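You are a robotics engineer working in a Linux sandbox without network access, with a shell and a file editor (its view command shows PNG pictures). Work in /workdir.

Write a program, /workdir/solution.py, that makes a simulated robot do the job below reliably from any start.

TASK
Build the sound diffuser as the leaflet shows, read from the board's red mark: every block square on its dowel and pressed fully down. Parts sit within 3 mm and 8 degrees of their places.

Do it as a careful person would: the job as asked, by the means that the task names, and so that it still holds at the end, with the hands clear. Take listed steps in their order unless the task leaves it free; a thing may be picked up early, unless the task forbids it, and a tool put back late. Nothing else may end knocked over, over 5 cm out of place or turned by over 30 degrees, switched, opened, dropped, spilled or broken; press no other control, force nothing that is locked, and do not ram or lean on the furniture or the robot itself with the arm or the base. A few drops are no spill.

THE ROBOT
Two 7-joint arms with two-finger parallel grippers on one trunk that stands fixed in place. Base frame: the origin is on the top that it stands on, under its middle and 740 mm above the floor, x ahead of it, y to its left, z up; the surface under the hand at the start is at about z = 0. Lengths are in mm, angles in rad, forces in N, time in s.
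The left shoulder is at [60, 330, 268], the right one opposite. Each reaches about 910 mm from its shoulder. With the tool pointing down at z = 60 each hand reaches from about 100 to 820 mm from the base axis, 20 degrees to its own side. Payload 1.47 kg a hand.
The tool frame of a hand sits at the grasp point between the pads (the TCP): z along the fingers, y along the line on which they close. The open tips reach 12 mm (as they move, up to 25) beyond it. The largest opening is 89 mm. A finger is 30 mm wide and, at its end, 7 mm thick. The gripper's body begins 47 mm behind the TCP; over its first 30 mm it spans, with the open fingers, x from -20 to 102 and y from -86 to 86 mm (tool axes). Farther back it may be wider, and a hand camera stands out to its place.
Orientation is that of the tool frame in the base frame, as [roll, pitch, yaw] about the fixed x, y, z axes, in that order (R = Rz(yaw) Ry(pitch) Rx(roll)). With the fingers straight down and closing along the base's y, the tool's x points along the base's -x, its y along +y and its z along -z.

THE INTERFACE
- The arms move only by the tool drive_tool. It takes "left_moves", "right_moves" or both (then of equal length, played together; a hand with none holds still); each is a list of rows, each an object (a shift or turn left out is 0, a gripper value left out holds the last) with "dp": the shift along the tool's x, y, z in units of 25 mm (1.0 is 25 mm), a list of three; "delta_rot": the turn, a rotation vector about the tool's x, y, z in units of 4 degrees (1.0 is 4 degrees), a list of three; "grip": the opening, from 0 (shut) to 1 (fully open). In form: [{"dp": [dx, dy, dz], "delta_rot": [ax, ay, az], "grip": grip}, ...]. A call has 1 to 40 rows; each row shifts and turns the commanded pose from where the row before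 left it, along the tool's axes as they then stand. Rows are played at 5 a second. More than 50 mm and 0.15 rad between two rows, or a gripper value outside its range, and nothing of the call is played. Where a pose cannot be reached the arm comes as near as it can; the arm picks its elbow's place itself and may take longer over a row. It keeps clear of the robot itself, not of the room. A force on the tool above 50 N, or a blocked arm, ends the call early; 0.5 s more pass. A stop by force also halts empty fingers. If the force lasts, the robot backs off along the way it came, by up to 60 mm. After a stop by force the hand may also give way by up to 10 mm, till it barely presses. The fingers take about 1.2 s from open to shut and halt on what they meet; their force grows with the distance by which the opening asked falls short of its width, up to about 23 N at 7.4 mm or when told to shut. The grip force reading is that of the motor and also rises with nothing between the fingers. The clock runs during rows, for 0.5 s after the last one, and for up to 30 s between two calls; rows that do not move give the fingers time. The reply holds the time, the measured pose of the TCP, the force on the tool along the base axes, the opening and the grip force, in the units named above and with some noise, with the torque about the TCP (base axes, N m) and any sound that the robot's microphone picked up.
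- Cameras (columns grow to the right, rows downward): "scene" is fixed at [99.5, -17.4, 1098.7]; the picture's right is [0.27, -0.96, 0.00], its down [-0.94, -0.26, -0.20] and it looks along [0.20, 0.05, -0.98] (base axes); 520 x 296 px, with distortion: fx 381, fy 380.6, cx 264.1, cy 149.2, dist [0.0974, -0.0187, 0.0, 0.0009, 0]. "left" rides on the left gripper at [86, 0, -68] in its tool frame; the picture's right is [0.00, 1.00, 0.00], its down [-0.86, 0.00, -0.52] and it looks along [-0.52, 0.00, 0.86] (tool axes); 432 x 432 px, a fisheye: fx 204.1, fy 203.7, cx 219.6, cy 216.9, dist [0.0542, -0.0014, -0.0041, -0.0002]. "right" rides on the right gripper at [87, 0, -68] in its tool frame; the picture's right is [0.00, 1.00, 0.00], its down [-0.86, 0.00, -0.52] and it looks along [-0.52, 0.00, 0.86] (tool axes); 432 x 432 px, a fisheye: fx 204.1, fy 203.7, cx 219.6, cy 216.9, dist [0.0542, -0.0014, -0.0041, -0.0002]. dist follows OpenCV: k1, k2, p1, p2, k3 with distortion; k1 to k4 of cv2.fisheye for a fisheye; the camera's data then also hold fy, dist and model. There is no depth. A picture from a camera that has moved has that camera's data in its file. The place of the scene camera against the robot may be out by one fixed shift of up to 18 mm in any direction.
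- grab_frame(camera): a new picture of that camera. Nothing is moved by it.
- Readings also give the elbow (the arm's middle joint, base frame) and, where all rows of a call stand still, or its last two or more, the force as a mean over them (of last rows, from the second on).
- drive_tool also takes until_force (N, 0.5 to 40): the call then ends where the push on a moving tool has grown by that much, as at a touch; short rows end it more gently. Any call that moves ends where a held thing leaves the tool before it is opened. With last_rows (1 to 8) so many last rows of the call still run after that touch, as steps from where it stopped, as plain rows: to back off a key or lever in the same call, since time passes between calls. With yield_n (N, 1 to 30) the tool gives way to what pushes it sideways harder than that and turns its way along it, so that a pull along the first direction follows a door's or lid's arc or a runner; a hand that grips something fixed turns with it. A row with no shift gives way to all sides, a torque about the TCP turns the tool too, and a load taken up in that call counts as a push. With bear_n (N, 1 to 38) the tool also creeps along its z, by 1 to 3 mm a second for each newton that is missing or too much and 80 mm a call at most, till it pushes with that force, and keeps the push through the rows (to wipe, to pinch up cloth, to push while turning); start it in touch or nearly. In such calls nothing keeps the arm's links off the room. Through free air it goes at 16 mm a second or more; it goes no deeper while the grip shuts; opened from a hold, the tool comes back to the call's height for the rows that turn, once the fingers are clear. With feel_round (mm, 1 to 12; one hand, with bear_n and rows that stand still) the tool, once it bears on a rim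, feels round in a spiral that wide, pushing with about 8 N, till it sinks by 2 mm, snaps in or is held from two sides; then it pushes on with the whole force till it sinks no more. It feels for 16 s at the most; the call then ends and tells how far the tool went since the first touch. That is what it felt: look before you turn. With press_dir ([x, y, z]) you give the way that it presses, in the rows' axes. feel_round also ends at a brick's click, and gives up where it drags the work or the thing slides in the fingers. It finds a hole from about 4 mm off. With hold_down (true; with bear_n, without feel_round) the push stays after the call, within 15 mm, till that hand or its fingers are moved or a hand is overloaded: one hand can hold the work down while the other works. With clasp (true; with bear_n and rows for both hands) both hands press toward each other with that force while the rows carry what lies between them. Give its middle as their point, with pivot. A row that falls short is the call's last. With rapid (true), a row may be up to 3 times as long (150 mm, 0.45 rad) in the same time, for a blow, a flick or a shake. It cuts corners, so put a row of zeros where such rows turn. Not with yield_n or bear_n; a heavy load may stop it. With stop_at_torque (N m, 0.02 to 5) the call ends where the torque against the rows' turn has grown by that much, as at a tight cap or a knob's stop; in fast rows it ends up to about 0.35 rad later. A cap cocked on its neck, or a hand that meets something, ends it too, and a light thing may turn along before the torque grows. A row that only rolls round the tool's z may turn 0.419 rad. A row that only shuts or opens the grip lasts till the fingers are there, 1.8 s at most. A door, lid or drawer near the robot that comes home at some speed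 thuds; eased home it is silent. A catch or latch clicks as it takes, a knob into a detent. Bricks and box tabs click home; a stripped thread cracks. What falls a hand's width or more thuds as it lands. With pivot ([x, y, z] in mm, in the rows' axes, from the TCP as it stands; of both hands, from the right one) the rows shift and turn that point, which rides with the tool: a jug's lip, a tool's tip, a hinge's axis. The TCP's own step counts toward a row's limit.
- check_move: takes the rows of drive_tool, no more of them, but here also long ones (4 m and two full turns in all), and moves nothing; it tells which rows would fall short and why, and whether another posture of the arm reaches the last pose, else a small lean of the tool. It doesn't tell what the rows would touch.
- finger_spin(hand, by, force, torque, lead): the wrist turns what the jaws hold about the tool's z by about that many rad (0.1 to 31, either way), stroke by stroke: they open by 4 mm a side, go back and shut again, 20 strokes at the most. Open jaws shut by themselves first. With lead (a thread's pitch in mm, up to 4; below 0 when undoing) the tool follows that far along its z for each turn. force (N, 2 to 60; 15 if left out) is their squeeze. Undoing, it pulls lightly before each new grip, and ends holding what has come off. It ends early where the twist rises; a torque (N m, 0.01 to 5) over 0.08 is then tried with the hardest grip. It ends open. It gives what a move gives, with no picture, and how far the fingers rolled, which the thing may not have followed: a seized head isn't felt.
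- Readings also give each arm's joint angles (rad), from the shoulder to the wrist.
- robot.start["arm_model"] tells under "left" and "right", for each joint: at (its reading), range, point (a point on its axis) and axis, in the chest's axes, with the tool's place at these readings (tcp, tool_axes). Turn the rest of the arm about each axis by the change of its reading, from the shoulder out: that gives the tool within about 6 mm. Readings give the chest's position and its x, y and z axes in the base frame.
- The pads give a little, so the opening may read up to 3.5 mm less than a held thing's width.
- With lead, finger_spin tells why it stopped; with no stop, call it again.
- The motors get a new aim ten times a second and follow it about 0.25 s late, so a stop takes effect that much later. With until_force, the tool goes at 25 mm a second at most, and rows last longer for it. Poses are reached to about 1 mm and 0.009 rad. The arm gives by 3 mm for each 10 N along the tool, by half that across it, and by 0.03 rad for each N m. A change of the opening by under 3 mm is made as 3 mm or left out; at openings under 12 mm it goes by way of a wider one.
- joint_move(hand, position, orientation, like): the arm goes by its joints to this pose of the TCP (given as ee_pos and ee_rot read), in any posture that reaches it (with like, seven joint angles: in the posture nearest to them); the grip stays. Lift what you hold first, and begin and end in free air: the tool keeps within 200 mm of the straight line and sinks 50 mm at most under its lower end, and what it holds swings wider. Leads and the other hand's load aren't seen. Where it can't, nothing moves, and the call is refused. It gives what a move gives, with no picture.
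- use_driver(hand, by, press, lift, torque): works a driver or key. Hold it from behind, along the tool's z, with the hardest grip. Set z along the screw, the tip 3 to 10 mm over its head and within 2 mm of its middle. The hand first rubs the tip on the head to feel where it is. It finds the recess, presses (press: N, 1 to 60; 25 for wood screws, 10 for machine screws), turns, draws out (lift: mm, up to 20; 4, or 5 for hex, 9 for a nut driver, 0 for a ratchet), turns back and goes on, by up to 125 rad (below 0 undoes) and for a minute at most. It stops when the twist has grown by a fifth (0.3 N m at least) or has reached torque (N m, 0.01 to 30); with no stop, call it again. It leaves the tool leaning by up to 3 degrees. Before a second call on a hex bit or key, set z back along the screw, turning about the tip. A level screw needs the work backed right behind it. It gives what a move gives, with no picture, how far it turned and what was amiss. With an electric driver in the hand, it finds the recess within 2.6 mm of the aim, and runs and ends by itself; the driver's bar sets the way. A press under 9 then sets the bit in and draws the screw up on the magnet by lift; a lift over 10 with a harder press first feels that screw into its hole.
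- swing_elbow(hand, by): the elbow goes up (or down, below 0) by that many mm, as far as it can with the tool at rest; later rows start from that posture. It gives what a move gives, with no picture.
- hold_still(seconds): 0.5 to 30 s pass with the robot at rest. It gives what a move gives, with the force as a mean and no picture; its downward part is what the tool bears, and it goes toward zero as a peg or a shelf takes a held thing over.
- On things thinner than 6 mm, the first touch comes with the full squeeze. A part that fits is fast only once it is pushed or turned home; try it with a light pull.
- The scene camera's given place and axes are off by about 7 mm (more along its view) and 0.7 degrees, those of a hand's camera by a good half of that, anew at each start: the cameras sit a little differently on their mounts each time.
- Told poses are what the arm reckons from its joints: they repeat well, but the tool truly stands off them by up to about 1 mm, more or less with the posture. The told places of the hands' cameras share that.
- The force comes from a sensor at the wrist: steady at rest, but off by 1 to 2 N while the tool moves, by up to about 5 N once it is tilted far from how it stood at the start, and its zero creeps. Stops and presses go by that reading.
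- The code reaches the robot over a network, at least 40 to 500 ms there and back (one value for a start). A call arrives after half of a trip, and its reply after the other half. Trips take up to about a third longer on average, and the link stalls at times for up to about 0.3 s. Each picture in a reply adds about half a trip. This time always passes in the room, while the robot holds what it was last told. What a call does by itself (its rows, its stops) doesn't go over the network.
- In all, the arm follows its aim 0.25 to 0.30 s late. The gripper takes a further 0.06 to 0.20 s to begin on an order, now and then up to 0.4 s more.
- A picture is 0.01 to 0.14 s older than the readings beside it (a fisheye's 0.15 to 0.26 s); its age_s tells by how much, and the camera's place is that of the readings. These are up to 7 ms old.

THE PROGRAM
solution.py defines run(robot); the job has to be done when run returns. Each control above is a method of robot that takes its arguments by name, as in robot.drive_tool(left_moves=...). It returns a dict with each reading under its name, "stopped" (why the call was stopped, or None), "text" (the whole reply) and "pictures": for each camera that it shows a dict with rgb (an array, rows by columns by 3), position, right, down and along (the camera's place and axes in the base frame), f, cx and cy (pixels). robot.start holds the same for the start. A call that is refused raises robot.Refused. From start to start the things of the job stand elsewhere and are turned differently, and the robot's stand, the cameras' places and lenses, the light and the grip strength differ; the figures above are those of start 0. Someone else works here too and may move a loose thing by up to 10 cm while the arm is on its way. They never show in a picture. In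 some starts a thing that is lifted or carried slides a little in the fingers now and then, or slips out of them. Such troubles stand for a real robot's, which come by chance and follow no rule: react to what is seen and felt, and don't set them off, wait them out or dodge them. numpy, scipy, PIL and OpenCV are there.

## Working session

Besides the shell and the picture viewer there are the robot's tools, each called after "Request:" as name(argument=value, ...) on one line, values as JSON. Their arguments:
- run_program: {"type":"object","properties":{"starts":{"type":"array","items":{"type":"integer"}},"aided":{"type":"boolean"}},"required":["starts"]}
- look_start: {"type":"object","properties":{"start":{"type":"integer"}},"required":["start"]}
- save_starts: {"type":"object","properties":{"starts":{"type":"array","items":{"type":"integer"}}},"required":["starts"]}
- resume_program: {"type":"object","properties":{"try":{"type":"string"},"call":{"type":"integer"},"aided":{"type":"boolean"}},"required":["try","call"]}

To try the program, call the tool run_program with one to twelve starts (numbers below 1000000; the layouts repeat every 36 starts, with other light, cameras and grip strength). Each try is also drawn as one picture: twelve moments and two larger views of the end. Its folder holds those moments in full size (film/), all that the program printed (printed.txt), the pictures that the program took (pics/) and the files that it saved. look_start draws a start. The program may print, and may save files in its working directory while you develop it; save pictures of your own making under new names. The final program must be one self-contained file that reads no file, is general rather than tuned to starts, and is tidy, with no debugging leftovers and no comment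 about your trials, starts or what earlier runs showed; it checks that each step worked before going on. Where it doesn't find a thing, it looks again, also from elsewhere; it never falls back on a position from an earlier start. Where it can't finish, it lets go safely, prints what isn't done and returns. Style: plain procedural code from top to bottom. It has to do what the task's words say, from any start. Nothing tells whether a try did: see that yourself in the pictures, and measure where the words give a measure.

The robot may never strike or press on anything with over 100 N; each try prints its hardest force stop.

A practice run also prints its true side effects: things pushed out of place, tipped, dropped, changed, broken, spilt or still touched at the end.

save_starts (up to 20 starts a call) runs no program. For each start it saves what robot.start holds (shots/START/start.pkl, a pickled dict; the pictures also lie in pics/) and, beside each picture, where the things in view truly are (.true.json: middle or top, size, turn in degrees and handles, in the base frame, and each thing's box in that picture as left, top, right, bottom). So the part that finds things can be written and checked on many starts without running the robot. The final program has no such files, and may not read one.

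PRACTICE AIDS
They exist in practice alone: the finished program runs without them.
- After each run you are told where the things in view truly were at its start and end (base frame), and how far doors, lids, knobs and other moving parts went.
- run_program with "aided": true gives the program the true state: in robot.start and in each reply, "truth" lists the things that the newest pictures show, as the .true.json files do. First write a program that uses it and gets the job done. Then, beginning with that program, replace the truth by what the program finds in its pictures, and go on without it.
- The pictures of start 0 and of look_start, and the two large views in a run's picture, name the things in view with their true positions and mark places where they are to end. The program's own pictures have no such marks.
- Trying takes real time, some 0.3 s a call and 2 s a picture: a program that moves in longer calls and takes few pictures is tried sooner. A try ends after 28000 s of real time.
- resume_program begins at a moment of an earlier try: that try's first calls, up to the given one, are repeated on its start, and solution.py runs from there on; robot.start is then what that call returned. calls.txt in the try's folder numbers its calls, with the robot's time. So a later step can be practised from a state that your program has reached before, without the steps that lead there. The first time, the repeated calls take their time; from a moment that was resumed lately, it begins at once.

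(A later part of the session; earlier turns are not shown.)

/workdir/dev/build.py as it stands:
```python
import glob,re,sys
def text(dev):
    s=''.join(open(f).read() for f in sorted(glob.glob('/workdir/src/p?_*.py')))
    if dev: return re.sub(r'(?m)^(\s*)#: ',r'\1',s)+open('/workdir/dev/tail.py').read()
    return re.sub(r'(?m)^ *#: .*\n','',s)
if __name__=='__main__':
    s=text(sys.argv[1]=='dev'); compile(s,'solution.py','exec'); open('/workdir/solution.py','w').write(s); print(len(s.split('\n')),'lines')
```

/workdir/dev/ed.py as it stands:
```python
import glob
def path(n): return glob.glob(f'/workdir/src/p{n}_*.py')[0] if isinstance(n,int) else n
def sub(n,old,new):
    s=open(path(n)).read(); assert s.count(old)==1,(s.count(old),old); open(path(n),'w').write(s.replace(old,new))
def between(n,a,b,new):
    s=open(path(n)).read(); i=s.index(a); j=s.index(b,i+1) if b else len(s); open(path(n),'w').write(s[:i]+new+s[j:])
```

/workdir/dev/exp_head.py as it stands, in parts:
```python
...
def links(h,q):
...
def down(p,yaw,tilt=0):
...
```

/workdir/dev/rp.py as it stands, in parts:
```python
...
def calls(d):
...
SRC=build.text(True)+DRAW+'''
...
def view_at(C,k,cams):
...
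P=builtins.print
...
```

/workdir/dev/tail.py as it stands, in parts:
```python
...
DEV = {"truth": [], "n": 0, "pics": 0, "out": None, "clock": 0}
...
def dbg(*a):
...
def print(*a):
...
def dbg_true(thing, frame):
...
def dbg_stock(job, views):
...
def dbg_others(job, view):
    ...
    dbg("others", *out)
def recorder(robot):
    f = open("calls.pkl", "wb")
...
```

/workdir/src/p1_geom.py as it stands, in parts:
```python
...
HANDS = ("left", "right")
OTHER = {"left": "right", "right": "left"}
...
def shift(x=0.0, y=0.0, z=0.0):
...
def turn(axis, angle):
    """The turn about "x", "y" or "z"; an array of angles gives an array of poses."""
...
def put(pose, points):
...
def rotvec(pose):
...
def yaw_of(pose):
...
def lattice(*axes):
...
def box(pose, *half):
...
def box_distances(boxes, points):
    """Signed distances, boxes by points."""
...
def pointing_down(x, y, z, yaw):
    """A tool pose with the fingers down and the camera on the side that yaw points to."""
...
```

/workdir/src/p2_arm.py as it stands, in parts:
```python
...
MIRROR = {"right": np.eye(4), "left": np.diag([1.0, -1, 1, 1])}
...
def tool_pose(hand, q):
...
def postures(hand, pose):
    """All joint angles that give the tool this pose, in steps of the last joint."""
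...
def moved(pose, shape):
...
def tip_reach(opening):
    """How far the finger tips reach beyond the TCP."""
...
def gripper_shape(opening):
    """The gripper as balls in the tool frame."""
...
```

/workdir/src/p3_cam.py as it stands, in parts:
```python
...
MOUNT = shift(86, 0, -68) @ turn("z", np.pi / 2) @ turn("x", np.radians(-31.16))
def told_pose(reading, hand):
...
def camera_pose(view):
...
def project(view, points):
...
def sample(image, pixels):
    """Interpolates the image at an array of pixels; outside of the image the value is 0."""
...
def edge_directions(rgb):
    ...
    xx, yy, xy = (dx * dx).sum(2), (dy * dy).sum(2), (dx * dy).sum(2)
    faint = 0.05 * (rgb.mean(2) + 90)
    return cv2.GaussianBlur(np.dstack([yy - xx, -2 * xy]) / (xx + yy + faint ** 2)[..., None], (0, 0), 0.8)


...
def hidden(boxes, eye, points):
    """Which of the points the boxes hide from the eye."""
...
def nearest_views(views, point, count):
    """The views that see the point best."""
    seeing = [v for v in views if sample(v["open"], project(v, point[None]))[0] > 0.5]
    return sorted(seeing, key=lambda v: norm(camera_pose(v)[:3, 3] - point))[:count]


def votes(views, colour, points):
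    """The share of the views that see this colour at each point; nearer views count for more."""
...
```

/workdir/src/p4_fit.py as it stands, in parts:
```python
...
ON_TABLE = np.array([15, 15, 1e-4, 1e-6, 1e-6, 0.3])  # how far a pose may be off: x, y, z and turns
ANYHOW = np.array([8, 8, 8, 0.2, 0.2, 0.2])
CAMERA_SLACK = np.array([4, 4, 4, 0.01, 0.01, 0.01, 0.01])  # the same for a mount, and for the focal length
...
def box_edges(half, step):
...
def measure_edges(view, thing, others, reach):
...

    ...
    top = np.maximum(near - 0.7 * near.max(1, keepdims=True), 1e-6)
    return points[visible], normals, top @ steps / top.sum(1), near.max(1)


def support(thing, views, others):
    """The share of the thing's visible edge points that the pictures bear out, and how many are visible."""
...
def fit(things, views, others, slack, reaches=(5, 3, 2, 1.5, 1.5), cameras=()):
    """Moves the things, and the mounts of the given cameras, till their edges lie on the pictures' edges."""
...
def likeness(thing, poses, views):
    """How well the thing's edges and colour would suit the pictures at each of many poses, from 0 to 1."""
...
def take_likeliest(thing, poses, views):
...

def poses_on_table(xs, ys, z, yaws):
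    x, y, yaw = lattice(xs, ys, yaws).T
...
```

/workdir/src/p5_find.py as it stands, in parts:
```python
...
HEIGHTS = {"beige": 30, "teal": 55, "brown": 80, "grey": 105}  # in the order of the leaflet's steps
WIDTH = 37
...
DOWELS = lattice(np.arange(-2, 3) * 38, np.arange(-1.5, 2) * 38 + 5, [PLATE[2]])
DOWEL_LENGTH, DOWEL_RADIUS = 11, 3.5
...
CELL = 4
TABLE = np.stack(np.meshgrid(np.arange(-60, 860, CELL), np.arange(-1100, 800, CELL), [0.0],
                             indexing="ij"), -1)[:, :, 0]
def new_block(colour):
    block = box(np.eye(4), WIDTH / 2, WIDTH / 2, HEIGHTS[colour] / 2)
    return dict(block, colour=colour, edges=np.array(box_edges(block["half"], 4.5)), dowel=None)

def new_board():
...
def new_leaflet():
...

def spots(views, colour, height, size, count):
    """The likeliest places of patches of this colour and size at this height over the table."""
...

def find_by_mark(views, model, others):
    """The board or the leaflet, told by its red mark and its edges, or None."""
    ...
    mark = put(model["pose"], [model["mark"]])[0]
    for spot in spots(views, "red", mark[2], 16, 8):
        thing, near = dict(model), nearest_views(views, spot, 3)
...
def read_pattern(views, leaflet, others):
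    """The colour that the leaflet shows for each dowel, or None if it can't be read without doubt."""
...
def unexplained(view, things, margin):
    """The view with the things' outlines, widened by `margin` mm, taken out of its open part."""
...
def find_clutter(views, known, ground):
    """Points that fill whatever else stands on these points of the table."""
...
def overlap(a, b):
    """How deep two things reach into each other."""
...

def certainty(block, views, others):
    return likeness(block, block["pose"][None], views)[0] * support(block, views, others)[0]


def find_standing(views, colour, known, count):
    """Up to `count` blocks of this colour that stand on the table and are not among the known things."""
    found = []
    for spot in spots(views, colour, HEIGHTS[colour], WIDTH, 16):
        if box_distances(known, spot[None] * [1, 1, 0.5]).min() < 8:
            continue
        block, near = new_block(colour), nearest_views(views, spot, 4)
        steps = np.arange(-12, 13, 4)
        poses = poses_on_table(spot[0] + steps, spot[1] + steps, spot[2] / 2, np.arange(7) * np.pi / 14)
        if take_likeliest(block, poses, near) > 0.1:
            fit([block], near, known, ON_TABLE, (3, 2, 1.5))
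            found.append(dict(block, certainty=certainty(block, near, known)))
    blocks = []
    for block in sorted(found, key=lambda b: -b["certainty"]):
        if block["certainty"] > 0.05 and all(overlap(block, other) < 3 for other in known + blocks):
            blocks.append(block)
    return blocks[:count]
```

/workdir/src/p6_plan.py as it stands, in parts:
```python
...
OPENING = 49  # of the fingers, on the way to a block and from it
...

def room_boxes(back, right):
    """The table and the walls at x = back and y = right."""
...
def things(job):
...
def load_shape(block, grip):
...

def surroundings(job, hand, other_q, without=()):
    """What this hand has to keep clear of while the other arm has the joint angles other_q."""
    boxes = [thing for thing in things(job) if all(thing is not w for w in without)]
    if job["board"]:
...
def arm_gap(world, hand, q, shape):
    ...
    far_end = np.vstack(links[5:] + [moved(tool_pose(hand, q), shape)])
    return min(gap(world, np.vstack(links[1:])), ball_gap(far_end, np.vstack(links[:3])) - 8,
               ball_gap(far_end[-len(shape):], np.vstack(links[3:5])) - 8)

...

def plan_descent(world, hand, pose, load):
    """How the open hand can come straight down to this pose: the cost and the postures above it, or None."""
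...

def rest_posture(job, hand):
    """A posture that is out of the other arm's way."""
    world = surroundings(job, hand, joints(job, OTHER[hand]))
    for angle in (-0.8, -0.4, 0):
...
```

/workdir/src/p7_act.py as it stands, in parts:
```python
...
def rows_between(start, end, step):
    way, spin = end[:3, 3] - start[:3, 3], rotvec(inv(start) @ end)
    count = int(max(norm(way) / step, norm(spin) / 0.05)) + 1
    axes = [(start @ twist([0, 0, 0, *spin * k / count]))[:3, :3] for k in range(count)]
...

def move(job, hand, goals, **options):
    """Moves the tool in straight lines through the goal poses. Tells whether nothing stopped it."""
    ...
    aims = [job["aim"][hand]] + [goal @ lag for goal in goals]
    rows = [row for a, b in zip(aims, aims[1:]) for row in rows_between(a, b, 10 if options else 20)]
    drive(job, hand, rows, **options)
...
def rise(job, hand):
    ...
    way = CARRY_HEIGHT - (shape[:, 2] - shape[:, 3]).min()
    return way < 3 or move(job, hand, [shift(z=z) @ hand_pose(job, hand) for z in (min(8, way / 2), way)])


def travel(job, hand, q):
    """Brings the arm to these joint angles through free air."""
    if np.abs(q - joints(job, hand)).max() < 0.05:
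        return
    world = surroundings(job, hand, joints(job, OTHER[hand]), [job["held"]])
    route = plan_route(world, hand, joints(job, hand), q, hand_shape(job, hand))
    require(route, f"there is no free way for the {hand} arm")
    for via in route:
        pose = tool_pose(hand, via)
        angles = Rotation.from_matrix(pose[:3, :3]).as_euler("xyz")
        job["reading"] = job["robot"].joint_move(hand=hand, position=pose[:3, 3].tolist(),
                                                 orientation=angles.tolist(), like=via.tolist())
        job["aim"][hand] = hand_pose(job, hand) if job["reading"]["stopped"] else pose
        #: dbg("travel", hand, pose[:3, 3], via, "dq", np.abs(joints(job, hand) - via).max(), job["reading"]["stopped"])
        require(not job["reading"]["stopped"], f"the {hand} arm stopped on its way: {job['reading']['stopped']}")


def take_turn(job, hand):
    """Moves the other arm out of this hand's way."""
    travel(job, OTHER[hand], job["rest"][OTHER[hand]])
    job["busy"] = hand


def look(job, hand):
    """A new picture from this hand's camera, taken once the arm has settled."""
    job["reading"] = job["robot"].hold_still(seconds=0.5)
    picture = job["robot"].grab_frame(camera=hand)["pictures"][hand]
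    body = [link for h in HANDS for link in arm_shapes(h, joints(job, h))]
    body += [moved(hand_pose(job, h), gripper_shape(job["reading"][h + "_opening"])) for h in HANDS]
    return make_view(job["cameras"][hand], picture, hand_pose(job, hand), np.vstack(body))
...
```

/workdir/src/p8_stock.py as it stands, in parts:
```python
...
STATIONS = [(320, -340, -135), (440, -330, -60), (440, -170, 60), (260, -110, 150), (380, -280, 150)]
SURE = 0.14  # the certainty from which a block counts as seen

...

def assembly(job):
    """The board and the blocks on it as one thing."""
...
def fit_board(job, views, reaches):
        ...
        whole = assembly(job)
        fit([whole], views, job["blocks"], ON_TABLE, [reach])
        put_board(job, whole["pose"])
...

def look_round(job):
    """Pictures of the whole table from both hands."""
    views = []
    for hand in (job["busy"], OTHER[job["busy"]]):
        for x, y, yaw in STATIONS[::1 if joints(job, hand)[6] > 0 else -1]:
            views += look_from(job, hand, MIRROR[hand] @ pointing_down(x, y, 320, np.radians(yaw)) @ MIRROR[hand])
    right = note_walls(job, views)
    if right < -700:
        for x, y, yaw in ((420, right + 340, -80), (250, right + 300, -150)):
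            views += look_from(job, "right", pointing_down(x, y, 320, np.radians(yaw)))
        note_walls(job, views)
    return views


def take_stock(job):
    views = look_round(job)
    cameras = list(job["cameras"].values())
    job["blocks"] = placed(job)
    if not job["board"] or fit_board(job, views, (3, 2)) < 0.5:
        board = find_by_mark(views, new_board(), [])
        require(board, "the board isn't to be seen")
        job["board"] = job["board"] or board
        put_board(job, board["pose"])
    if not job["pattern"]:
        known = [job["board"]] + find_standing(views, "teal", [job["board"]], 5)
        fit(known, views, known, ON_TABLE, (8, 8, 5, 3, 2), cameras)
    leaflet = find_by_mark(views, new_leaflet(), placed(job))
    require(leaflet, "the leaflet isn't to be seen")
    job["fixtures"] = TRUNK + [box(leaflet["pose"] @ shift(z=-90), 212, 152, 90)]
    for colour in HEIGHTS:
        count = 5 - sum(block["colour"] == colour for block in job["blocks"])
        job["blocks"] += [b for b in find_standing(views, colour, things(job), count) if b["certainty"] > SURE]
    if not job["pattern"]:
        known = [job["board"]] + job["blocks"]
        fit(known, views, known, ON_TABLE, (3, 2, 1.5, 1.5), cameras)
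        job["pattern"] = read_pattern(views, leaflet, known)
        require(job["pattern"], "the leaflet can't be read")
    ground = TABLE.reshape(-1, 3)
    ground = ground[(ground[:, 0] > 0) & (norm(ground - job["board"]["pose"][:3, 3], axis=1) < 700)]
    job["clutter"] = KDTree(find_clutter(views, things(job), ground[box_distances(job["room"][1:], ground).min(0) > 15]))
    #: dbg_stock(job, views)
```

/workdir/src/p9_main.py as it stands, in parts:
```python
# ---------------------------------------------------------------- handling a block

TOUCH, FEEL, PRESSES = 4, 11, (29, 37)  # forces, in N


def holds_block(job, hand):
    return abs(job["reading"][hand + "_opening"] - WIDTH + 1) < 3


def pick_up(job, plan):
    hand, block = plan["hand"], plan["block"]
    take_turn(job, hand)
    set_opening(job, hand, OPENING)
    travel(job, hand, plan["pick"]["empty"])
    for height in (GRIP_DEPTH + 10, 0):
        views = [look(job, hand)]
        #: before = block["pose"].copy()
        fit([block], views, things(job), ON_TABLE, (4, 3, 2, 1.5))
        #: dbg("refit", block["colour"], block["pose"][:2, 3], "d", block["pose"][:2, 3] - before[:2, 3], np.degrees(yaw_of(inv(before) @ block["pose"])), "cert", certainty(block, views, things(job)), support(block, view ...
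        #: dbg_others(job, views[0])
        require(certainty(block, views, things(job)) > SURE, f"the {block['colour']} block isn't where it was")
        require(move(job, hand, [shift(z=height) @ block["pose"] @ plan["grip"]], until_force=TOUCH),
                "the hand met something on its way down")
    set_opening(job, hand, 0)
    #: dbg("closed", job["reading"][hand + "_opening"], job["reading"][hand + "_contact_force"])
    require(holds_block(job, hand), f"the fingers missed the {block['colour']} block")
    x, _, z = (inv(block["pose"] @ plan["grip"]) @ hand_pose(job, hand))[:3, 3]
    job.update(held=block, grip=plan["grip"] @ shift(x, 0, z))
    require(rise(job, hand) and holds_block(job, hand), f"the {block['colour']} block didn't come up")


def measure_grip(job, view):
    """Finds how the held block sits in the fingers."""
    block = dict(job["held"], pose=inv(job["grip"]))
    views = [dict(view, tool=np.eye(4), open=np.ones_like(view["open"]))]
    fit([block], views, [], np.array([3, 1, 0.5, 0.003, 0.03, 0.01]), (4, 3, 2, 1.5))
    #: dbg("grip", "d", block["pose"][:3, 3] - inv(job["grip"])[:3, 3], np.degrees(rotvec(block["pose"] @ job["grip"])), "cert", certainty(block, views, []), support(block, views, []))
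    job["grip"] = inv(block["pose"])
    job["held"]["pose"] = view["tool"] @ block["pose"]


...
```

```bash
cd /workdir/dev && cat > ch1.py <<'E'
from ed import *
# ---- fitting
sub(4,'''ANYHOW = np''','''LEVEL = np.array([15, 15, 3, 1e-6, 1e-6, 0.3])
IN_FINGERS = np.array([6, 1, 6, 0.003, 0.1, 0.01])
ANYHOW = np''')
sub(4,'''    return points[visible], normals, top @ steps / top.sum(1), near.max(1)''',
'''    return points[visible], normals, top @ steps / top.sum(1), near.max(1) * 110 / (profile.mean((1, 2)) + 35)''')
sub(3,'faint = 0.05 * (rgb.mean(2) + 90)','faint = 0.07 * (rgb.mean(2) + 35)')
sub(4,'''def poses_on_table(''','''def search(thing, views, spreads):
    """Moves the thing to the likeliest of random poses, scattered round the best so far by each spread in turn."""
    chance = np.random.default_rng(0)
    best = thing["pose"][None]
    for spread in spreads:
        poses, steps = np.resize(best, (2000, 4, 4)), chance.normal(0, spread, (2000, 6))
        poses[:, :3, 3] += steps[:, :3]
        poses[:, :3, :3] = Rotation.from_rotvec(steps[:, 3:]).as_matrix() @ poses[:, :3, :3]
        poses = np.vstack([best, poses])
        best = poses[np.argsort(-likeness(thing, poses, views))[:40]]
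    thing["pose"] = best[0]


def poses_on_table(''')
# ---- finding
sub(5,'box_edges(block["half"], 4.5)), dowel=None)','box_edges(block["half"] - 0.1, 4.5)),\n                dowel=None, fast=False, moves=0)')
between(5,'def spots(','def find_by_mark','''def spots(views, colour, heights, size, count):
    """The likeliest places of patches of this colour and size at these heights over the table."""
    layers = np.array([TABLE + [0, 0, height] for height in heights])
    share = np.array([votes(views, colour, layer) for layer in layers])
    narrow, wide = (ndimage.gaussian_filter(share, (0, blur / CELL, blur / CELL)) for blur in (size / 4, 25))
    blob = narrow - 0.8 * wide
    peaks = (blob == ndimage.maximum_filter(blob, 30 // CELL)) & (blob > 0.12) & (share > 0.25)
    return layers[peaks][np.argsort(-blob[peaks])[:count]]


''')
sub(5,'"red", mark[2], 16, 8)','"red", [mark[2]], 16, 8)')
between(5,'def certainty(',None,'''def certainty(block, views, others):
    return likeness(block, block["pose"][None], views)[0] * support(block, views, others)[0]


def surest(found, known):
    """The found blocks in the order of their certainty, without those that reach into something surer."""
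    blocks = []
    for block in sorted(found, key=lambda b: -b["certainty"]):
        if all(overlap(block, other) < 4 for other in known + blocks):
            blocks.append(block)
    return blocks


def find_standing(views, colour, known):
    """Blocks of this colour that seem to stand on the table and are not among the known things."""
    found = []
    for spot in spots(views, colour, [HEIGHTS[colour]], WIDTH, 16):
        if box_distances(known, spot[None] * [1, 1, 0.5]).min() < 8:
            continue
        block, near = new_block(colour), nearest_views(views, spot, 4)
        steps = np.arange(-12, 13, 4)
        poses = poses_on_table(spot[0] + steps, spot[1] + steps, spot[2] / 2, np.arange(7) * np.pi / 14)
        if take_likeliest(block, poses, near) > 0.1:
            fit([block], near, known, ON_TABLE, (3, 2, 1.5))
            found.append(dict(block, certainty=certainty(block, near, known)))
    return surest(found, known)


def fit_fallen(views, colour, spot, known):
    """The block of this colour, turned any way, that best suits the pictures near this spot."""
    near, found = nearest_views(views, spot, 4), []
    for attitude, tumble in ((0, 0.02), (np.pi / 2, 0.02), (0, 2)):
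        block = dict(new_block(colour), pose=shift(*spot) @ turn("y", attitude))
        search(block, near, [[8, 8, 12, tumble, tumble, 2]] + [ANYHOW * scale for scale in (0.5, 0.3, 0.15)])
        fit([block], near, known, ANYHOW)
        found.append(dict(block, certainty=certainty(block, near, known)))
    return max(found, key=lambda b: b["certainty"])


def find_fallen(views, colour, known, room):
    """Blocks of this colour that seem to lie anywhere in the room and are not among the known things."""
    alike = [thing for thing in known if "dowel" in thing and thing["colour"] == colour]
    rest = [dict(view, **{colour: view[colour] * unexplained(view, alike, 1)["open"]}) for view in views]
    places = spots(rest, colour, range(20, 150, 14), WIDTH, 60)
    places = places[box_distances(known + room, places).min(0) > 8]
    return surest([fit_fallen(views, colour, spot, known) for spot in places[:6]], known + room)


def hole_darkness(block, views, others):
    """How much darker the middle of the block's underside is than the rest; 0.15 if no view shows it."""
    points = put(block["pose"], lattice((0, -11, 11), (0, -11, 11), [-block["half"][2]]))
    total, weights = 0.15 * 0.01, 0.01
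    for view in nearest_views(views, points[0], 5):
        eye = camera_pose(view)[:3, 3]
        facing = (points[0] - eye) @ block["pose"][:3, 2] / norm(points[0] - eye)
        if facing > 0.25 and not hidden(others, eye, points).any():
            light = np.log(sample(view["rgb"], project(view, points)).mean(1) + 4)
            total, weights = total + facing * (np.median(light[1:]) - light[0]), weights + facing
    return total / weights


def with_hole_below(block, views, others):
    """The block with its frame turned so that its z points away from the end with the hole."""
    return max(block, dict(block, pose=block["pose"] @ turn("x", np.pi)), key=lambda b: hole_darkness(b, views, others))


''')
sub(3,'''    return sorted(seeing, key=lambda v: norm(camera_pose(v)[:3, 3] - point))[:count]''',
'''    distances = np.array([norm(camera_pose(v)[:3, 3] - point) for v in seeing])
    return [seeing[k] for rank, k in enumerate(distances.argsort()[:count])
            if rank < 2 or distances[k] < 1.4 * distances.min()]''')
# ---- planning
between(6,'TILTS =','def room_boxes','''TILTS = np.radians([0, 12, -12, 25, -25, 35, -35, 45, -45, 58, -58, 70, -70, 90, -90])
BASES = np.array([[60, 330], [60, -330]])  # of the arms, which keep their fingers 101 mm from there
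TRUNK = [box(shift(0, 0, 42), 50, 50, 42), box(shift(-22, 0, 100), 95, 32, 17),
         box(shift(-10, 0, 110) @ turn("y", -0.265) @ shift(z=320), 26, 26, 320),
         box(shift(-140, 0, 900), 110, 130, 180)]
TRUNK += [box(shift(*base, 6) @ turn("z", k * np.pi / 4), 62, 26, 6) for base in BASES for k in range(4)]
QUARTER_TURNS = turn("z", np.arange(4) * np.pi / 2)


''')
sub(6,'''    return min(gap(world, np.vstack(links[1:])), ball_gap(far_end, np.vstack(links[:3])) - 8,
               ball_gap(far_end[-len(shape):], np.vstack(links[3:5])) - 8)''',
'''    return min(gap(world, np.vstack(links[1:])), ball_gap(far_end, np.vstack(links[:2])) - 24,
               ball_gap(far_end, links[2]) - 12, ball_gap(far_end[-len(shape):], np.vstack(links[3:5])) - 8)''')
between(6,'def plan_descent','def rest_posture','''def lean(pose):
    """The angle of the fingers from straight down."""
    return np.arccos(np.clip(-pose[2, 2], -1, 1))


def raised(pose, height):
    """The tool's pose this much higher, in the plane of its finger pads."""
    up = [0, 0, 1] - pose[2, 1] * pose[:3, 1]
    return shift(*up * height / up[2]) @ pose


def plan_descent(world, hand, pose, load):
    """How the open hand can come straight down to this pose: the cost and the postures above it, or None."""
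    fingers = put(pose, lattice([0], (-OPENING / 2 - 4, -WIDTH / 2, WIDTH / 2, OPENING / 2 + 4), [0]))
    from_bases = cdist(BASES, fingers[:, :2])
    if lean(pose) > 1.3 or abs(pose[2, 1]) > 0.75 or from_bases.min() < 102 or from_bases[HANDS.index(hand), 0] > 860:
        return None
    shape = gripper_shape(OPENING)
    rises = [max(40, CARRY_HEIGHT - (put(pose, s[:, :3])[:, 2] - s[:, 3]).min()) for s in (shape, np.vstack([shape, load]))]
    room = 30
    for rise in (0, 20, 45, 80, *rises):
        room = min(room, gap(world, moved(raised(pose, rise), shape)))
        if room < 2:
            return None
    levels = [postures(hand, raised(pose, rise)) for rise in (rises[0] / 2, *rises)]
    if not all(len(level) for level in levels):
        return None
    for q in unlike_postures(hand, pose, 14):
        path = [q]
        for level in levels:
            path.append(level[(norm(level - path[-1], axis=1) + 0.4 * awkwardness(level)).argmin()])
        if np.abs(np.diff(path, axis=0)).max() < 0.7 and all(arm_gap(world, hand, p, shape) > 3 for p in path):
            cost = awkwardness(np.array(path)).max() + max(0, 12 - room) ** 2 / 25
            return {"cost": cost + max(0, 112 - from_bases.min()) / 4, "empty": path[2], "loaded": path[3]}


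def grips(block, goals):
    """The tool's poses in the block's frame for taking it by one end, each with its cost, the cheapest first."""
    found = []
    for end, slide, tilt, quarter in itertools.product((0, np.pi), (0, 6, -6, 12, -12), TILTS, QUARTER_TURNS):
        depth = GRIP_DEPTH - 10 * np.cos(tilt) - 15 * abs(np.sin(tilt))
        grip = turn("x", end) @ quarter @ pointing_down(slide, 0, block["half"][2] - depth, 0) @ turn("y", tilt)
        leans = lean(block["pose"] @ grip) + min(lean(pose @ grip) for _, pose in goals[:4])
        found.append((3.5 * leans + abs(slide) / 3, grip @ shift(z=10 - tip_reach(WIDTH))))
    return sorted(found, key=lambda entry: entry[0])


def plan_setting_down(world, hand, block, grip, goals):
    """The first few ways to bring a gripped block to one of the goals, which are pairs of a dowel and a pose."""
    options = []
    for dowel, pose in goals:
        if len(options) < 4 and abs((pose @ grip)[2, 1]) < 0.1:
            descent = plan_descent(world, hand, pose @ grip, load_shape(block, grip))
            options += [dict(descent, dowel=dowel, goal=pose)] if descent else []
    return options


def plan_move(job, block, goals, limit=np.inf):
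    """The cheapest way, under the limit, to take the block and bring it to one of the goals, or None."""
    best = None
    worlds = {hand: surroundings(job, hand, job["rest"][OTHER[hand]], block) for hand in HANDS}
    for (cost, grip), hand in itertools.product(grips(block, goals) if goals else [], HANDS):
        pose = block["pose"] @ grip
        cost += 0.3 * (hand != job["busy"])
        cost += sum(8 / (1 + norm((inv(p) @ pose)[:3, 3] / 5) ** 2 + norm(rotvec(inv(p) @ pose) / 0.2) ** 2)
                    for p in job["failed"][hand] if cost < limit)
        pick = cost < limit and plan_descent(worlds[hand], hand, pose, load_shape(block, grip))
        if not pick or cost + pick["cost"] >= limit:
            continue
        for place in plan_setting_down(worlds[hand], hand, block, grip, goals):
            total = cost + pick["cost"] + awkwardness(place["loaded"])
            total += 0.15 * np.abs(place["loaded"] - pick["loaded"]).max()
            if total < limit:
                limit, best = total, {"cost": total, "hand": hand, "block": block, "grip": grip, "pick": pick, "place": place}
    return best


def seat(job, block, dowel):
    return job["board"]["pose"] @ shift(*DOWELS[dowel]) @ shift(z=block["half"][2])


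def free_dowels(job, colour):
    taken = [block["dowel"] for block in job["blocks"]]
    return [k for k, wanted in enumerate(job["pattern"]) if wanted == colour and k not in taken]


def dowel_goals(job, block):
    return [(dowel, seat(job, block, dowel) @ quarter)
            for dowel in free_dowels(job, block["colour"]) for quarter in QUARTER_TURNS]


def table_goals(job, block, lying=False):
    """Poses for the block on free parts of the table, those with much room and near to the board first."""
    points = lattice(np.arange(140, 600, 15), np.arange(-800, 600, 15), [15])
    boxes = job["room"][1:] + [thing for thing in things(job) if thing is not block]
    room = np.minimum(box_distances(boxes, points).min(0), job["clutter"].query(points)[0] - 20)
    away, from_bases = norm(points - job["board"]["pose"][:3, 3], axis=1), cdist(BASES, points[:, :2]).min(0)
    order = np.argsort(0.15 * away + 0.1 * np.abs(from_bases - 380) - np.minimum(room, 100))
    points = points[order][((room > 45 + lying * block["half"][2] / 2) & (away < 600) & (from_bases > 200))[order]]
    attitudes = shift(z=WIDTH / 2) @ turn("y", np.pi / 2) @ QUARTER_TURNS if lying else [shift(z=block["half"][2])]
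    headings = turn("z", yaw_of(job["board"]["pose"]) + 0.6 * block["moves"]) @ QUARTER_TURNS
    places = []
    while len(points) and len(places) < 10:
        places.append(shift(*points[0, :2]))
        points = points[norm(points - points[0], axis=1) > 70]
    return [(None, place @ heading @ attitude) for place in places for heading in headings for attitude in attitudes]


''')
sub(6,'other_q, without=()):','other_q, without=None):')
sub(6,'if all(thing is not w for w in without)]','if thing is not without]')
# ---- acting
sub(7,'norm(spin) / 0.05)) + 1','norm(spin) / 0.05)) + 3')
sub(7,'def move(job, hand, goals, **options):','def move(job, hand, goals, step=20, **options):')
sub(7,'rows_between(a, b, 10 if options else 20)','rows_between(a, b, step)')
sub(7,'''    return way < 3 or move(job, hand, [shift(z=z) @ hand_pose(job, hand) for z in (min(8, way / 2), way)])''',
'''    return way < 3 or move(job, hand, [shift(z=way) @ hand_pose(job, hand)])''')
sub(7,'joints(job, OTHER[hand]), [job["held"]])','joints(job, OTHER[hand]))')
sub(7,'''gripper_shape(job["reading"][h + "_opening"])) for h in HANDS]''','''hand_shape(job, h)) for h in HANDS]''')
# ---- stock
sub(8,'SURE = 0.14  # the certainty from which a block counts as seen','SURE = 0.25  # the certainty from which a block needs no closer look')
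sub(8,'''def assembly(''','''def loose(job):
    return [block for block in job["blocks"] if block["dowel"] is None]


def missing(job, colour):
    return 5 - sum(block["colour"] == colour for block in job["blocks"] + [job["held"]] if block)


def assembly(''')
sub(8,'job["blocks"], ON_TABLE, [reach])','job["blocks"], LEVEL, [reach])')
between(8,'def look_round',None,'''def look_round(job):
    """Pictures of the whole table from both hands, each time from other places."""
    aside = shift(*35 * np.sin(job["surveys"] * np.array([2.0, 4.5])))
    job["surveys"] += 1
    views = []
    for hand in (job["busy"], OTHER[job["busy"]]):
        for x, y, yaw in STATIONS[::1 if joints(job, hand)[6] > 0 else -1]:
            pose = aside @ pointing_down(x, y, 320, np.radians(yaw))
            views += look_from(job, hand, MIRROR[hand] @ pose @ MIRROR[hand])
    right = note_walls(job, views)
    if right < -700:
        for x, y, yaw in ((420, right + 340, -80), (250, right + 300, -150)):
            views += look_from(job, "right", aside @ pointing_down(x, y, 320, np.radians(yaw)))
        note_walls(job, views)
    return views


def look_closely(job, block):
    """Pictures of a block from all round, first towards one of its ends."""
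    (x, y, z), axis = block["pose"][:3, 3], block["pose"][:3, 2]
    views = []
    for hand in sorted(HANDS, key=lambda h: abs(norm(BASES[HANDS.index(h)] - [x, y]) - 430)):
        for quarter in QUARTER_TURNS if len(views) < 3 else []:
            pose = pointing_down(x, y, 200 + z / 2, np.arctan2(axis[1], axis[0]))
            views += look_from(job, hand, pose @ quarter @ shift(50 + block["half"][2]))
    return views


def note_blocks(job, views, found, least):
    for block in found:
        if block["certainty"] > least and missing(job, block["colour"]):
            job["blocks"].append(with_hole_below(block, views, things(job)))


def note_fallen_blocks(job, views, colour):
    """Goes near to the likeliest places of the missing blocks of this colour."""
    for guess in find_fallen(views, colour, things(job), job["room"])[:missing(job, colour) + 2]:
        if missing(job, colour):
            close = look_closely(job, guess) + views
            found = [fit_fallen(close, colour, guess["pose"][:3, 3], things(job)), guess]
            near = nearest_views(close, guess["pose"][:3, 3], 4)
            #: dbg("GUESS", colour, guess["pose"][:3, 3], guess["pose"][:3, 2], guess["certainty"])
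            fit([guess], near, things(job), ANYHOW)
            guess["certainty"] = certainty(guess, near, things(job))
            #: for b in found: dbg("FALLEN", len(close) - len(views), b["pose"][:3, 3], b["pose"][:3, 2], b["certainty"], hole_darkness(b, close, things(job)), hole_darkness(dict(b, pose=b["pose"] @ turn("x", np.pi)), close, things(job)), dbg_true(b, np.eye(4)))
            note_blocks(job, close, surest(found, things(job)), SURE / 2)


def note_clutter(job, views):
    ground = TABLE.reshape(-1, 3)
    ground = ground[(ground[:, 0] > 0) & (norm(ground - job["board"]["pose"][:3, 3], axis=1) < 700)]
    ground = ground[box_distances(job["room"][1:], ground).min(0) > 15]
    job["clutter"] = KDTree(find_clutter(views, things(job), ground))


def take_stock(job):
    """Finds the board, the leaflet, the loose blocks and the clutter; the first time it also reads the leaflet."""
    views = look_round(job)
    cameras = list(job["cameras"].values())
    job["blocks"] = placed(job)
    if not job["board"] or fit_board(job, nearest_views(views, job["board"]["pose"][:3, 3], 4), (5, 3, 2)) < 0.6:
        board = find_by_mark(views, new_board(), [])
        require(board, "the board isn't to be seen")
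        job["board"] = job["board"] or board
        put_board(job, board["pose"])
    if not job["pattern"]:
        known = [job["board"]] + [b for b in find_standing(views, "teal", [job["board"]]) if b["certainty"] > 0.05]
        fit(known[:6], views, known, ON_TABLE, (8, 8, 5, 3, 2), cameras)
    leaflet = find_by_mark(views, new_leaflet(), placed(job))
    require(leaflet or job["pattern"], "the leaflet isn't to be seen")
    if leaflet:
        job["fixtures"] = TRUNK + [box(leaflet["pose"] @ shift(z=-90), 212, 152, 90)]
    for colour in HEIGHTS:
        note_blocks(job, views, find_standing(views, colour, things(job)), SURE)
    if not job["pattern"]:
        known = [job["board"]] + job["blocks"]
        fit(known, views, known, ON_TABLE, (3, 2, 1.5, 1.5), cameras)
        job["pattern"] = read_pattern(views, leaflet, known)
        require(job["pattern"], "the leaflet can't be read")
    note_clutter(job, views)
    #: dbg_stock(job, views)
    for colour in HEIGHTS:
        if missing(job, colour):
            note_fallen_blocks(job, views, colour)
            note_clutter(job, views)


''')
open(path(9),'w').write('''# ---------------------------------------------------------------- handling a block

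TOUCH, FEEL, PRESSES = 4, 9, (26, 36)  # forces, in N
HANDY = 7  # the cost up to which a block goes to its dowel without being set down for a better grip


def holds_block(job, hand):
    return abs(job["reading"][hand + "_opening"] - WIDTH + 1) < 3


def let_go(job, hand):
    """Opens the fingers and notes where the block stands."""
    block, job["held"] = job["held"], None
    block["pose"] = hand_pose(job, hand) @ inv(job["grip"])
    job["blocks"].append(block)
    set_opening(job, hand, OPENING)


def reach_for(job, plan):
    """Brings the open fingers round the block. Tells whether the arm could get there."""
    hand, block, grip = plan["hand"], plan["block"], plan["grip"]
    take_turn(job, hand)
    set_opening(job, hand, OPENING)
    if not travel(job, hand, plan["pick"]["empty"]):
        return False
    rows = rows_between(hand_pose(job, hand), block["pose"] @ grip, 10)
    if "fall short" in job["robot"].check_move(**{hand + "_moves": rows})["text"]:
        return False
    for height in (GRIP_DEPTH + 15, 0):
        views = [look(job, hand)]
        #: before = block["pose"].copy()
        fit([block], views, things(job), ON_TABLE, (4, 3, 2, 1.5))
        #: dbg("refit", block["colour"], block["pose"][:2, 3], "d", block["pose"][:2, 3] - before[:2, 3], np.degrees(yaw_of(inv(before) @ block["pose"])), "cert", certainty(block, views, things(job)), support(block, views, things(job)), "true", dbg_true(block, hand_pose(job, hand)))
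        #: dbg_others(job, views[0])
        for other in loose(job):
            share, count = support(other, views, things(job))
            require(share > 0.45 or count < 8 if other is block else share > 0.15 or count < 50,
                    f"a {other['colour']} block isn't where it was")
        require(move(job, hand, [raised(block["pose"] @ grip, height)], until_force=TOUCH),
                "the hand met something on its way down")
    return norm((inv(block["pose"] @ grip) @ hand_pose(job, hand))[:3, 3]) < 3


def lift(job, plan):
    """Grips the block and tries it with a light pull. Tells whether it came up rather than being fast on a dowel."""
    hand, block = plan["hand"], plan["block"]
    set_opening(job, hand, 0)
    #: dbg("closed", job["reading"][hand + "_opening"], job["reading"][hand + "_contact_force"])
    require(holds_block(job, hand), f"the fingers missed the {block['colour']} block")
    x, _, z = (inv(block["pose"] @ plan["grip"]) @ hand_pose(job, hand))[:3, 3]
    job.update(held=block, grip=plan["grip"] @ shift(x, 0, z), blocks=[b for b in job["blocks"] if b is not block])
    block["moves"] += 1
    if not move(job, hand, [shift(z=6) @ hand_pose(job, hand)], 2, until_force=TOUCH):
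        seats = [k for k in free_dowels(job, block["colour"]) if norm((seat(job, block, k) - block["pose"])[:3, 3]) < 4]
        require(seats and holds_block(job, hand) or let_go(job, hand), f"the {block['colour']} block didn't come up")
        let_go(job, hand)
        block.update(dowel=seats[0], pose=seat(job, block, seats[0]), fast=True)
    require(rise(job, hand), f"the {hand} hand stopped on its way up")
    return not block["fast"]


def measure_grip(job, hand):
    """Takes a picture and finds in it how the held block sits in the fingers."""
    view = look(job, hand)
    require(holds_block(job, hand), f"the {job['held']['colour']} block slipped from the fingers")
    views = [dict(view, tool=np.eye(4), open=np.ones_like(view["open"]))]
    block, slid = (dict(job["held"], pose=inv(job["grip"])) for _ in range(2))
    fit([block], views, [], IN_FINGERS / 2)
    if support(block, views, [])[0] < 0.75:
        search(slid, views, [IN_FINGERS, IN_FINGERS / 4])
        fit([slid], views, [], IN_FINGERS / 2)
        block = max(block, slid, key=lambda b: support(b, views, [])[0])
    #: dbg("grip", "d", block["pose"][:3, 3] - inv(job["grip"])[:3, 3], np.degrees(rotvec(block["pose"] @ job["grip"])), "cert", certainty(block, views, []), support(block, views, []), block is slid)
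    job["grip"] = inv(block["pose"])
    #: job["held"]["pose"] = view["tool"] @ block["pose"]
    return view


def sight(job, view):
    """Measures the board anew in a picture from close above."""
    #: board = job["board"]; before = board["pose"].copy()
    share = fit_board(job, [view], (6, 4, 3, 2, 1.5))
    #: dbg("board d", board["pose"][:3, 3] - before[:3, 3], np.degrees(yaw_of(inv(before) @ board["pose"])), share, "true block", job["held"] and dbg_true(job["held"], view["tool"]), "board", dbg_true(board, view["tool"]))
    require(share > 0.4, "the board isn't where it was")


def way_in(job, dowel):
    """Shifts from a block's seat that lead down past its neighbours' upper edges with a little room."""
    away = {DOWEL_LENGTH: np.zeros(2)}
    for block in placed(job):
        step, height = (DOWELS[dowel] - DOWELS[block["dowel"]])[:2] / 38, HEIGHTS[block["colour"]]
        if norm(step) < 1.5:
            away[height] = away.get(height, 0) + step / norm(step) ** 2
    return [shift(*0.6 * np.clip(away[height], -1, 1), height + over)
            for height in sorted(away, reverse=True) for over in (4, -4)] + [shift(z=-4)]


def thread_on(job, hand, goal, way):
    """Lowers the held block along the way to its goal on the board. Tells whether it got down onto its dowel.

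    Where it comes to rest on a rim, the hand first gives way sideways, and then feels round.
    """
    board = job["board"]["pose"]
    move(job, hand, [board @ step @ goal @ job["grip"] for step in way], until_force=TOUCH)
    lowest, stalls = np.inf, 0
    while stalls < 2:
        require(holds_block(job, hand), f"the {job['held']['colour']} block slipped from the fingers")
        height = (inv(board @ goal) @ hand_pose(job, hand) @ inv(job["grip"]))[2, 3]
        #: dbg("INSERT", job["held"]["colour"], stalls, "off", (hand_pose(job, hand) - board @ goal @ job["grip"])[:3, 3] @ turn("z", yaw_of(hand_pose(job, hand)))[:3, :3], np.degrees(rotvec(hand_pose(job, hand) @ inv(board @ goal @ job["grip"]))), [s[2, 3] - 4 for s in way[:-1:2]])
        if height < 4:
            return True
        lowest, stalls = (height, 0) if height < lowest - 1.5 else (lowest, stalls + 1)
        if stalls < 2:
            bear_down(job, hand, FEEL, **({"feel_round": 3} if stalls else {"yield_n": 1}))
    return False


def press_home(job, hand, block):
    """Checks that the block is square on its dowel, and presses on its top with shut fingers till it snaps home.

    The arm gives way outward under a push, so the stroke slants towards its base.
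    """
    pose = hand_pose(job, hand)
    tips = put(pose, lattice((-14, 0, 14), [0], [tip_reach(0)]))
    to_top = shift(*[0, 0, block["half"][2]] - tips[tips[:, 2] < tips[:, 2].min() + 2].mean(0)) @ pose
    inward = BASES[HANDS.index(hand)] - pose[:2, 3]
    stroke = np.array([*0.45 * inward / norm(inward), -1])
    over = shift(*block["pose"][:3, 3] - 8 * stroke) @ to_top
    for _ in range(2):
        if hand_pose(job, hand)[2, 3] < over[2, 3] - 3:
            move(job, hand, [shift(z=(over - pose)[2, 3]) @ pose])
    views, seen = [look(job, hand)], dict(block)
    sight(job, views[0])
    fit([seen], views, [b for b in job["blocks"] if b is not block], LEVEL)
    off = inv(block["pose"]) @ seen["pose"]
    #: dbg("SEATED", block["colour"], "snaps", job["snaps"], off[:3, 3], np.degrees(yaw_of(off)), support(seen, views, [b for b in job["blocks"] if b is not block]), "true", dbg_true(block, np.eye(4)))
    if job["snaps"] or norm(off[:3, 3]) > 6 or abs(yaw_of(off)) > np.radians(min(1 + block["moves"], 6)):
        return
    set_opening(job, hand, 0)
    require(job["reading"][hand + "_opening"] < 5, "the fingers didn't shut over the block")
    for force in PRESSES:
        if not job["snaps"]:
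            goals = [shift(*block["pose"][:3, 3] + depth * stroke) @ to_top for depth in (-5, 24)]
            move(job, hand, goals, 2.5, until_force=force)
    #: dbg("PRESSED", force, job["snaps"], (hand_pose(job, hand) - shift(*block["pose"][:3, 3]) @ to_top)[:3, 3])


def set_on_dowel(job, hand, place):
    block, board = job["held"], job["board"]
    goal = inv(board["pose"]) @ place["goal"]
    way = way_in(job, place["dowel"])
    sight(job, measure_grip(job, hand))
    job["snaps"] = 0
    for _ in range(3):
        above = board["pose"] @ shift(z=5) @ way[0] @ goal @ job["grip"]
        require(move(job, hand, [above], until_force=2 * TOUCH), "the hand met something over the board")
        sight(job, measure_grip(job, hand))
        if thread_on(job, hand, goal, way):
            break
    else:
        raise RuntimeError(f"the {block['colour']} block doesn't go onto its dowel")
    let_go(job, hand)
    put_board(job, shift(*(block["pose"] - board["pose"] @ goal)[:2, 3]) @ board["pose"])
    block.update(dowel=place["dowel"], pose=board["pose"] @ goal)
    press_home(job, hand, block)
    block["fast"] = job["snaps"] > 0


def set_on_table(job, hand, place):
    measure_grip(job, hand)
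    goal = place["goal"] @ job["grip"]
    move(job, hand, [shift(z=height) @ goal for height in (5, -4)], until_force=TOUCH)
    require(hand_pose(job, hand)[2, 3] < goal[2, 3] + 5, f"the {job['held']['colour']} block didn't reach the table")
    let_go(job, hand)


def carry(job, hand, place):
    """Takes the held block to the place and leaves it there."""
    require(travel(job, hand, place["loaded"]), f"there is no free way for the {job['held']['colour']} block")
    #: dbg_drop(job, hand, place)
    if place["dowel"] is None:
        set_on_table(job, hand, place)
    else:
        set_on_dowel(job, hand, place)
    require(rise(job, hand), f"the {hand} hand stopped on its way up")


def free_hand(job):
    """Lifts the working hand clear, and sets what it holds on a free part of the table."""
    hand, block = job["busy"], job["held"]
    job["reading"] = job["robot"].hold_still(seconds=1)
    if not (block and holds_block(job, hand)):
        job["held"] = None
        set_opening(job, hand, max(OPENING, job["reading"][hand + "_opening"]))
    require(rise(job, hand), f"the {hand} hand stopped on its way up")
    if job["held"]:
        world = surroundings(job, hand, joints(job, OTHER[hand]))
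        goals = table_goals(job, block) + table_goals(job, block, lying=True)
        places = plan_setting_down(world, hand, block, job["grip"], goals)
        require(places, f"there is no room to set the {block['colour']} block down")
        block["moves"] += 1
        carry(job, hand, min(places, key=lambda place: place["cost"]))


# ---------------------------------------------------------------- the job

def cheapest_to_dowel(job, blocks, limit):
    best = None
    for block in blocks:
        if block["pose"][2, 2] > 0.9:
            best = plan_move(job, block, dowel_goals(job, block), best["cost"] if best else limit) or best
    return best


def possible_moves(job):
    """What may be done next, in the order of preference; None stands for a move that can't be made.

    Blocks that are loose on the board come first. One that is hard to take, or has fallen, is set upright
    on the table before it goes to its dowel, and one that is hemmed in has its neighbours moved away.
    """
    colour = next(colour for colour in HEIGHTS if free_dowels(job, colour))
    over_board = box(job["board"]["pose"], 105, 90, 300)
    blocks = [b for b in loose(job) if overlap(b, over_board) > 0] or [b for b in loose(job) if b["colour"] == colour]
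    due = [b for b in blocks if b["colour"] == colour]
    yield cheapest_to_dowel(job, due, HANDY)
    yield cheapest_to_dowel(job, [b for b in due if b["moves"]], np.inf)
    for block in blocks:
        yield plan_move(job, block, table_goals(job, block))
    yield cheapest_to_dowel(job, due, np.inf)
    for block in blocks:
        if block["pose"][2, 2] < 0.9:
            yield plan_move(job, block, table_goals(job, block, lying=True))
        for other in sorted(loose(job), key=lambda b: -overlap(block, b)):
            if other is not block and overlap(block, other) > -110:
                yield plan_move(job, other, table_goals(job, other))


def take_step(job):
    """Moves one block."""
    for block in placed(job):
        if not block["fast"]:
            block["dowel"] = None
    plan = next(filter(None, possible_moves(job)), None)
    require(plan, "no block that is due can be taken")
    hand = plan["hand"]
    #: dbg("PLAN", plan["block"]["colour"], plan["block"]["pose"][:3, 3], hand, np.degrees(lean(plan["block"]["pose"] @ plan["grip"])), plan["grip"][:3, 3], "cost", plan["cost"], "to", plan["place"]["dowel"], plan["place"]["goal"][:3, 3])
    job["failed"][hand].append(plan["block"]["pose"] @ plan["grip"])
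    if reach_for(job, plan) and lift(job, plan):
        job["failed"][hand].pop()
        carry(job, hand, plan["place"])
    else:
        #: print("note: not taken", plan["block"]["colour"], plan["block"]["fast"])
        rise(job, hand)


def done(job):
    return sum(block["fast"] for block in job["blocks"])


def run(robot):
    job = {"robot": robot, "reading": robot.start, "busy": "right", "held": None, "grip": None,
           "aim": {hand: told_pose(robot.start, hand) for hand in HANDS}, "failed": {hand: [] for hand in HANDS},
           "cameras": {hand: {"mount": MOUNT, "zoom": 1.0} for hand in HANDS},
           "snaps": 0, "surveys": 0, "fixtures": TRUNK, "clutter": KDTree(np.zeros((0, 3))),
           "board": None, "blocks": [], "pattern": None}
    note_walls(job, [look(job, hand) for hand in HANDS])
    #: DEV["job"] = job
    in_the_know, patience = False, 12
    while done(job) < len(DOWELS) and patience:
        before = done(job)
        try:
            if not in_the_know:
                free_hand(job)
                take_stock(job)
                in_the_know = True
            take_step(job)
        except (RuntimeError, robot.Refused) as trouble:
            print("Setback:", trouble)
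            in_the_know = False
            #: patience = max(1, patience - 2)
        patience = 12 if done(job) > before else patience - 1
    for _ in range(3):
        try:
            free_hand(job)
            take_turn(job, OTHER[job["busy"]])
            break
        except (RuntimeError, robot.Refused) as trouble:
            print("Setback:", trouble)
    print("placed", done(job))


''')
between(7,'def travel(','def look(','''def travel(job, hand, q):
    """Brings the arm to these joint angles through free air. Tells whether there was a way."""
    if np.abs(q - joints(job, hand)).max() < 0.05:
        return True
    world = surroundings(job, hand, joints(job, OTHER[hand]))
    route = plan_route(world, hand, joints(job, hand), q, hand_shape(job, hand))
    for via in route or []:
        pose = tool_pose(hand, via)
        angles = Rotation.from_matrix(pose[:3, :3]).as_euler("xyz")
        try:
            job["reading"] = job["robot"].joint_move(hand=hand, position=pose[:3, 3].tolist(),
                                                     orientation=angles.tolist(), like=via.tolist())
        except job["robot"].Refused:
            return False
        job["aim"][hand] = hand_pose(job, hand) if job["reading"]["stopped"] else pose
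        #: dbg("travel", hand, pose[:3, 3], via, "dq", np.abs(joints(job, hand) - via).max(), job["reading"]["stopped"])
        require(not job["reading"]["stopped"], f"the {hand} arm stopped on its way: {job['reading']['stopped']}")
    #: if not route: dbg("NO ROUTE", hand, joints(job, hand), q)
    return bool(route)


def take_turn(job, hand):
    """Moves the other arm out of this hand's way."""
    require(travel(job, OTHER[hand], job["rest"][OTHER[hand]]), f"the {OTHER[hand]} arm can't make way")
    job["busy"] = hand


''')
sub(7,'''    travel(job, hand, q)
    return [look(job, hand)]''','''    return [look(job, hand)] if travel(job, hand, q) else []''')
sub('/workdir/dev/tail.py','def recorder(','''def dbg_drop(job, hand, place):
    if done(job) in DEV.setdefault("drops", set(DROPS)):
        DEV["drops"].remove(done(job)); k = done(job)
        if k % 2: move(job, hand, [shift(-60, 150 if hand == "right" else -150, 0) @ hand_pose(job, hand) @ turn("y", 0.3)])
        set_opening(job, hand, OPENING); set_opening(job, hand, 0); print("note: dropped on purpose", k)
DROPS = ()
def recorder(''')
E
python3 ch1.py && cd .. && python3 dev/build.py dev
```

```text
1468 lines
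```

```bash
cd /workdir/dev && python3 - <<'E'
from ed import *
sub(9,'''        require(seats and holds_block(job, hand) or let_go(job, hand), f"the {block['colour']} block didn't come up")
        let_go(job, hand)
''','''        gripped = holds_block(job, hand)
        let_go(job, hand)
        require(gripped and seats, f"the {block['colour']} block didn't come up")
''')
E
cat > off.py <<'E'
"""offline: survey from a log, then plan all moves"""
from rp import *
exec(SRC)
def offline(d):
    global look_round, look_closely
    C=calls(d); DEV['out']=open('/dev/null','w')
    job={"reading":C[0][2],"busy":"right","held":None,"failed":{h:[] for h in HANDS},"cameras":{h:{"mount":MOUNT,"zoom":1.} for h in HANDS},"surveys":0,"fixtures":TRUNK,"clutter":KDTree(np.zeros((0,3))),"board":None,"blocks":[],"pattern":None}
    ks=[i for i,c in enumerate(C) if c[0]=='grab_frame'][2:14]
    V=[v for v in (view_at(C,k,job['cameras']) for k in ks) if abs(v['tool'][2,3]-320)<3]
    job['reading']=V[-1]['reading']
    def look_round(job): note_walls(job,V); return V
    def look_closely(job,b): P('  guess',b['colour'],b['pose'][:3,3],b['certainty']); return []
    take_stock(job); return job,V
if __name__=='__main__':
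  for d in sys.argv[1:]:
    t=time.time(); job,V=offline(d); P(d,len(job['blocks']),np.sort([b['certainty'] for b in job['blocks']])[:4],'%.0fs'%(time.time()-t))
    for _ in range(30):
        if done(job)==20: break
        t=time.time(); plan=next(filter(None,possible_moves(job)),None)
        if not plan: P('STUCK',[(b['colour'],b['pose'][:2,3]) for b in loose(job)][:2],'%.0fs'%(time.time()-t)); break
        b=plan['block']; job['busy']=plan['hand']
        if plan['cost']>4 or plan['place']['dowel'] is None or time.time()-t>3: P('  ',b['colour'],b['pose'][:2,3].round(),plan['hand'],round(np.degrees(lean(b['pose']@plan['grip']))),plan['grip'][:2,3].round(),'%.1f'%plan['cost'],plan['place']['dowel'],plan['place']['goal'][:2,3].round(),'%.0fs'%(time.time()-t))
        b.update(dowel=plan['place']['dowel'],pose=plan['place']['goal'],fast=plan['place']['dowel'] is not None,moves=b['moves']+1)
E
(python3 off.py 013_start36 013_start37 013_start38 > /tmp/o1 2>&1 &  python3 off.py 013_start39 013_start40 013_start41 >/tmp/o2 2>&1; wait; cat /tmp/o1 /tmp/o2)
```

```text
013_start36 20 [0.3  0.31 0.33 0.37] 4s
   grey [284. 267.] left 0 [0. 0.] 0.1 None [ 200. -125.] 1s
   beige [167. 302.] left 35 [-0. -8.] 5.2 18 [362.   9.] 0s
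013_start37 20 [0.26 0.28 0.3  0.31] 4s
   beige [ 473. -445.] right 25 [ 0. -6.] 4.1 12 [ 303. -195.] 1s
   beige [372.  11.] right 0 [ 0. -6.] 4.8 18 [ 377. -236.] 0s
013_start38 20 [0.3  0.32 0.32 0.37] 4s
   beige [ 197. -247.] right 0 [ 0. -0.] 4.3 18 [ 368. -216.] 1s
   brown [162. 232.] left 0 [0. 0.] 4.1 16 [ 292. -216.] 1s
  guess beige [570.15 249.38  15.11] 0.23577036044074426
013_start39 20 [0.24 0.31 0.37 0.38] 10s
   teal [ 79. 236.] left 35 [-0. -8.] 7.6 None [335. 190.] 1s
013_start40 20 [0.3  0.31 0.33 0.38] 4s
   beige [ 349. -116.] left 12 [-3. -0.] 6.0 18 [386.  27.] 0s
   teal [150. 376.] left 35 [8. 0.] 6.0 17 [348.  27.] 0s
013_start41 20 [0.31 0.35 0.35 0.38] 4s
   beige [ 124. -256.] right 35 [20.  0.] 13.0 None [ 185. -680.] 0s
```

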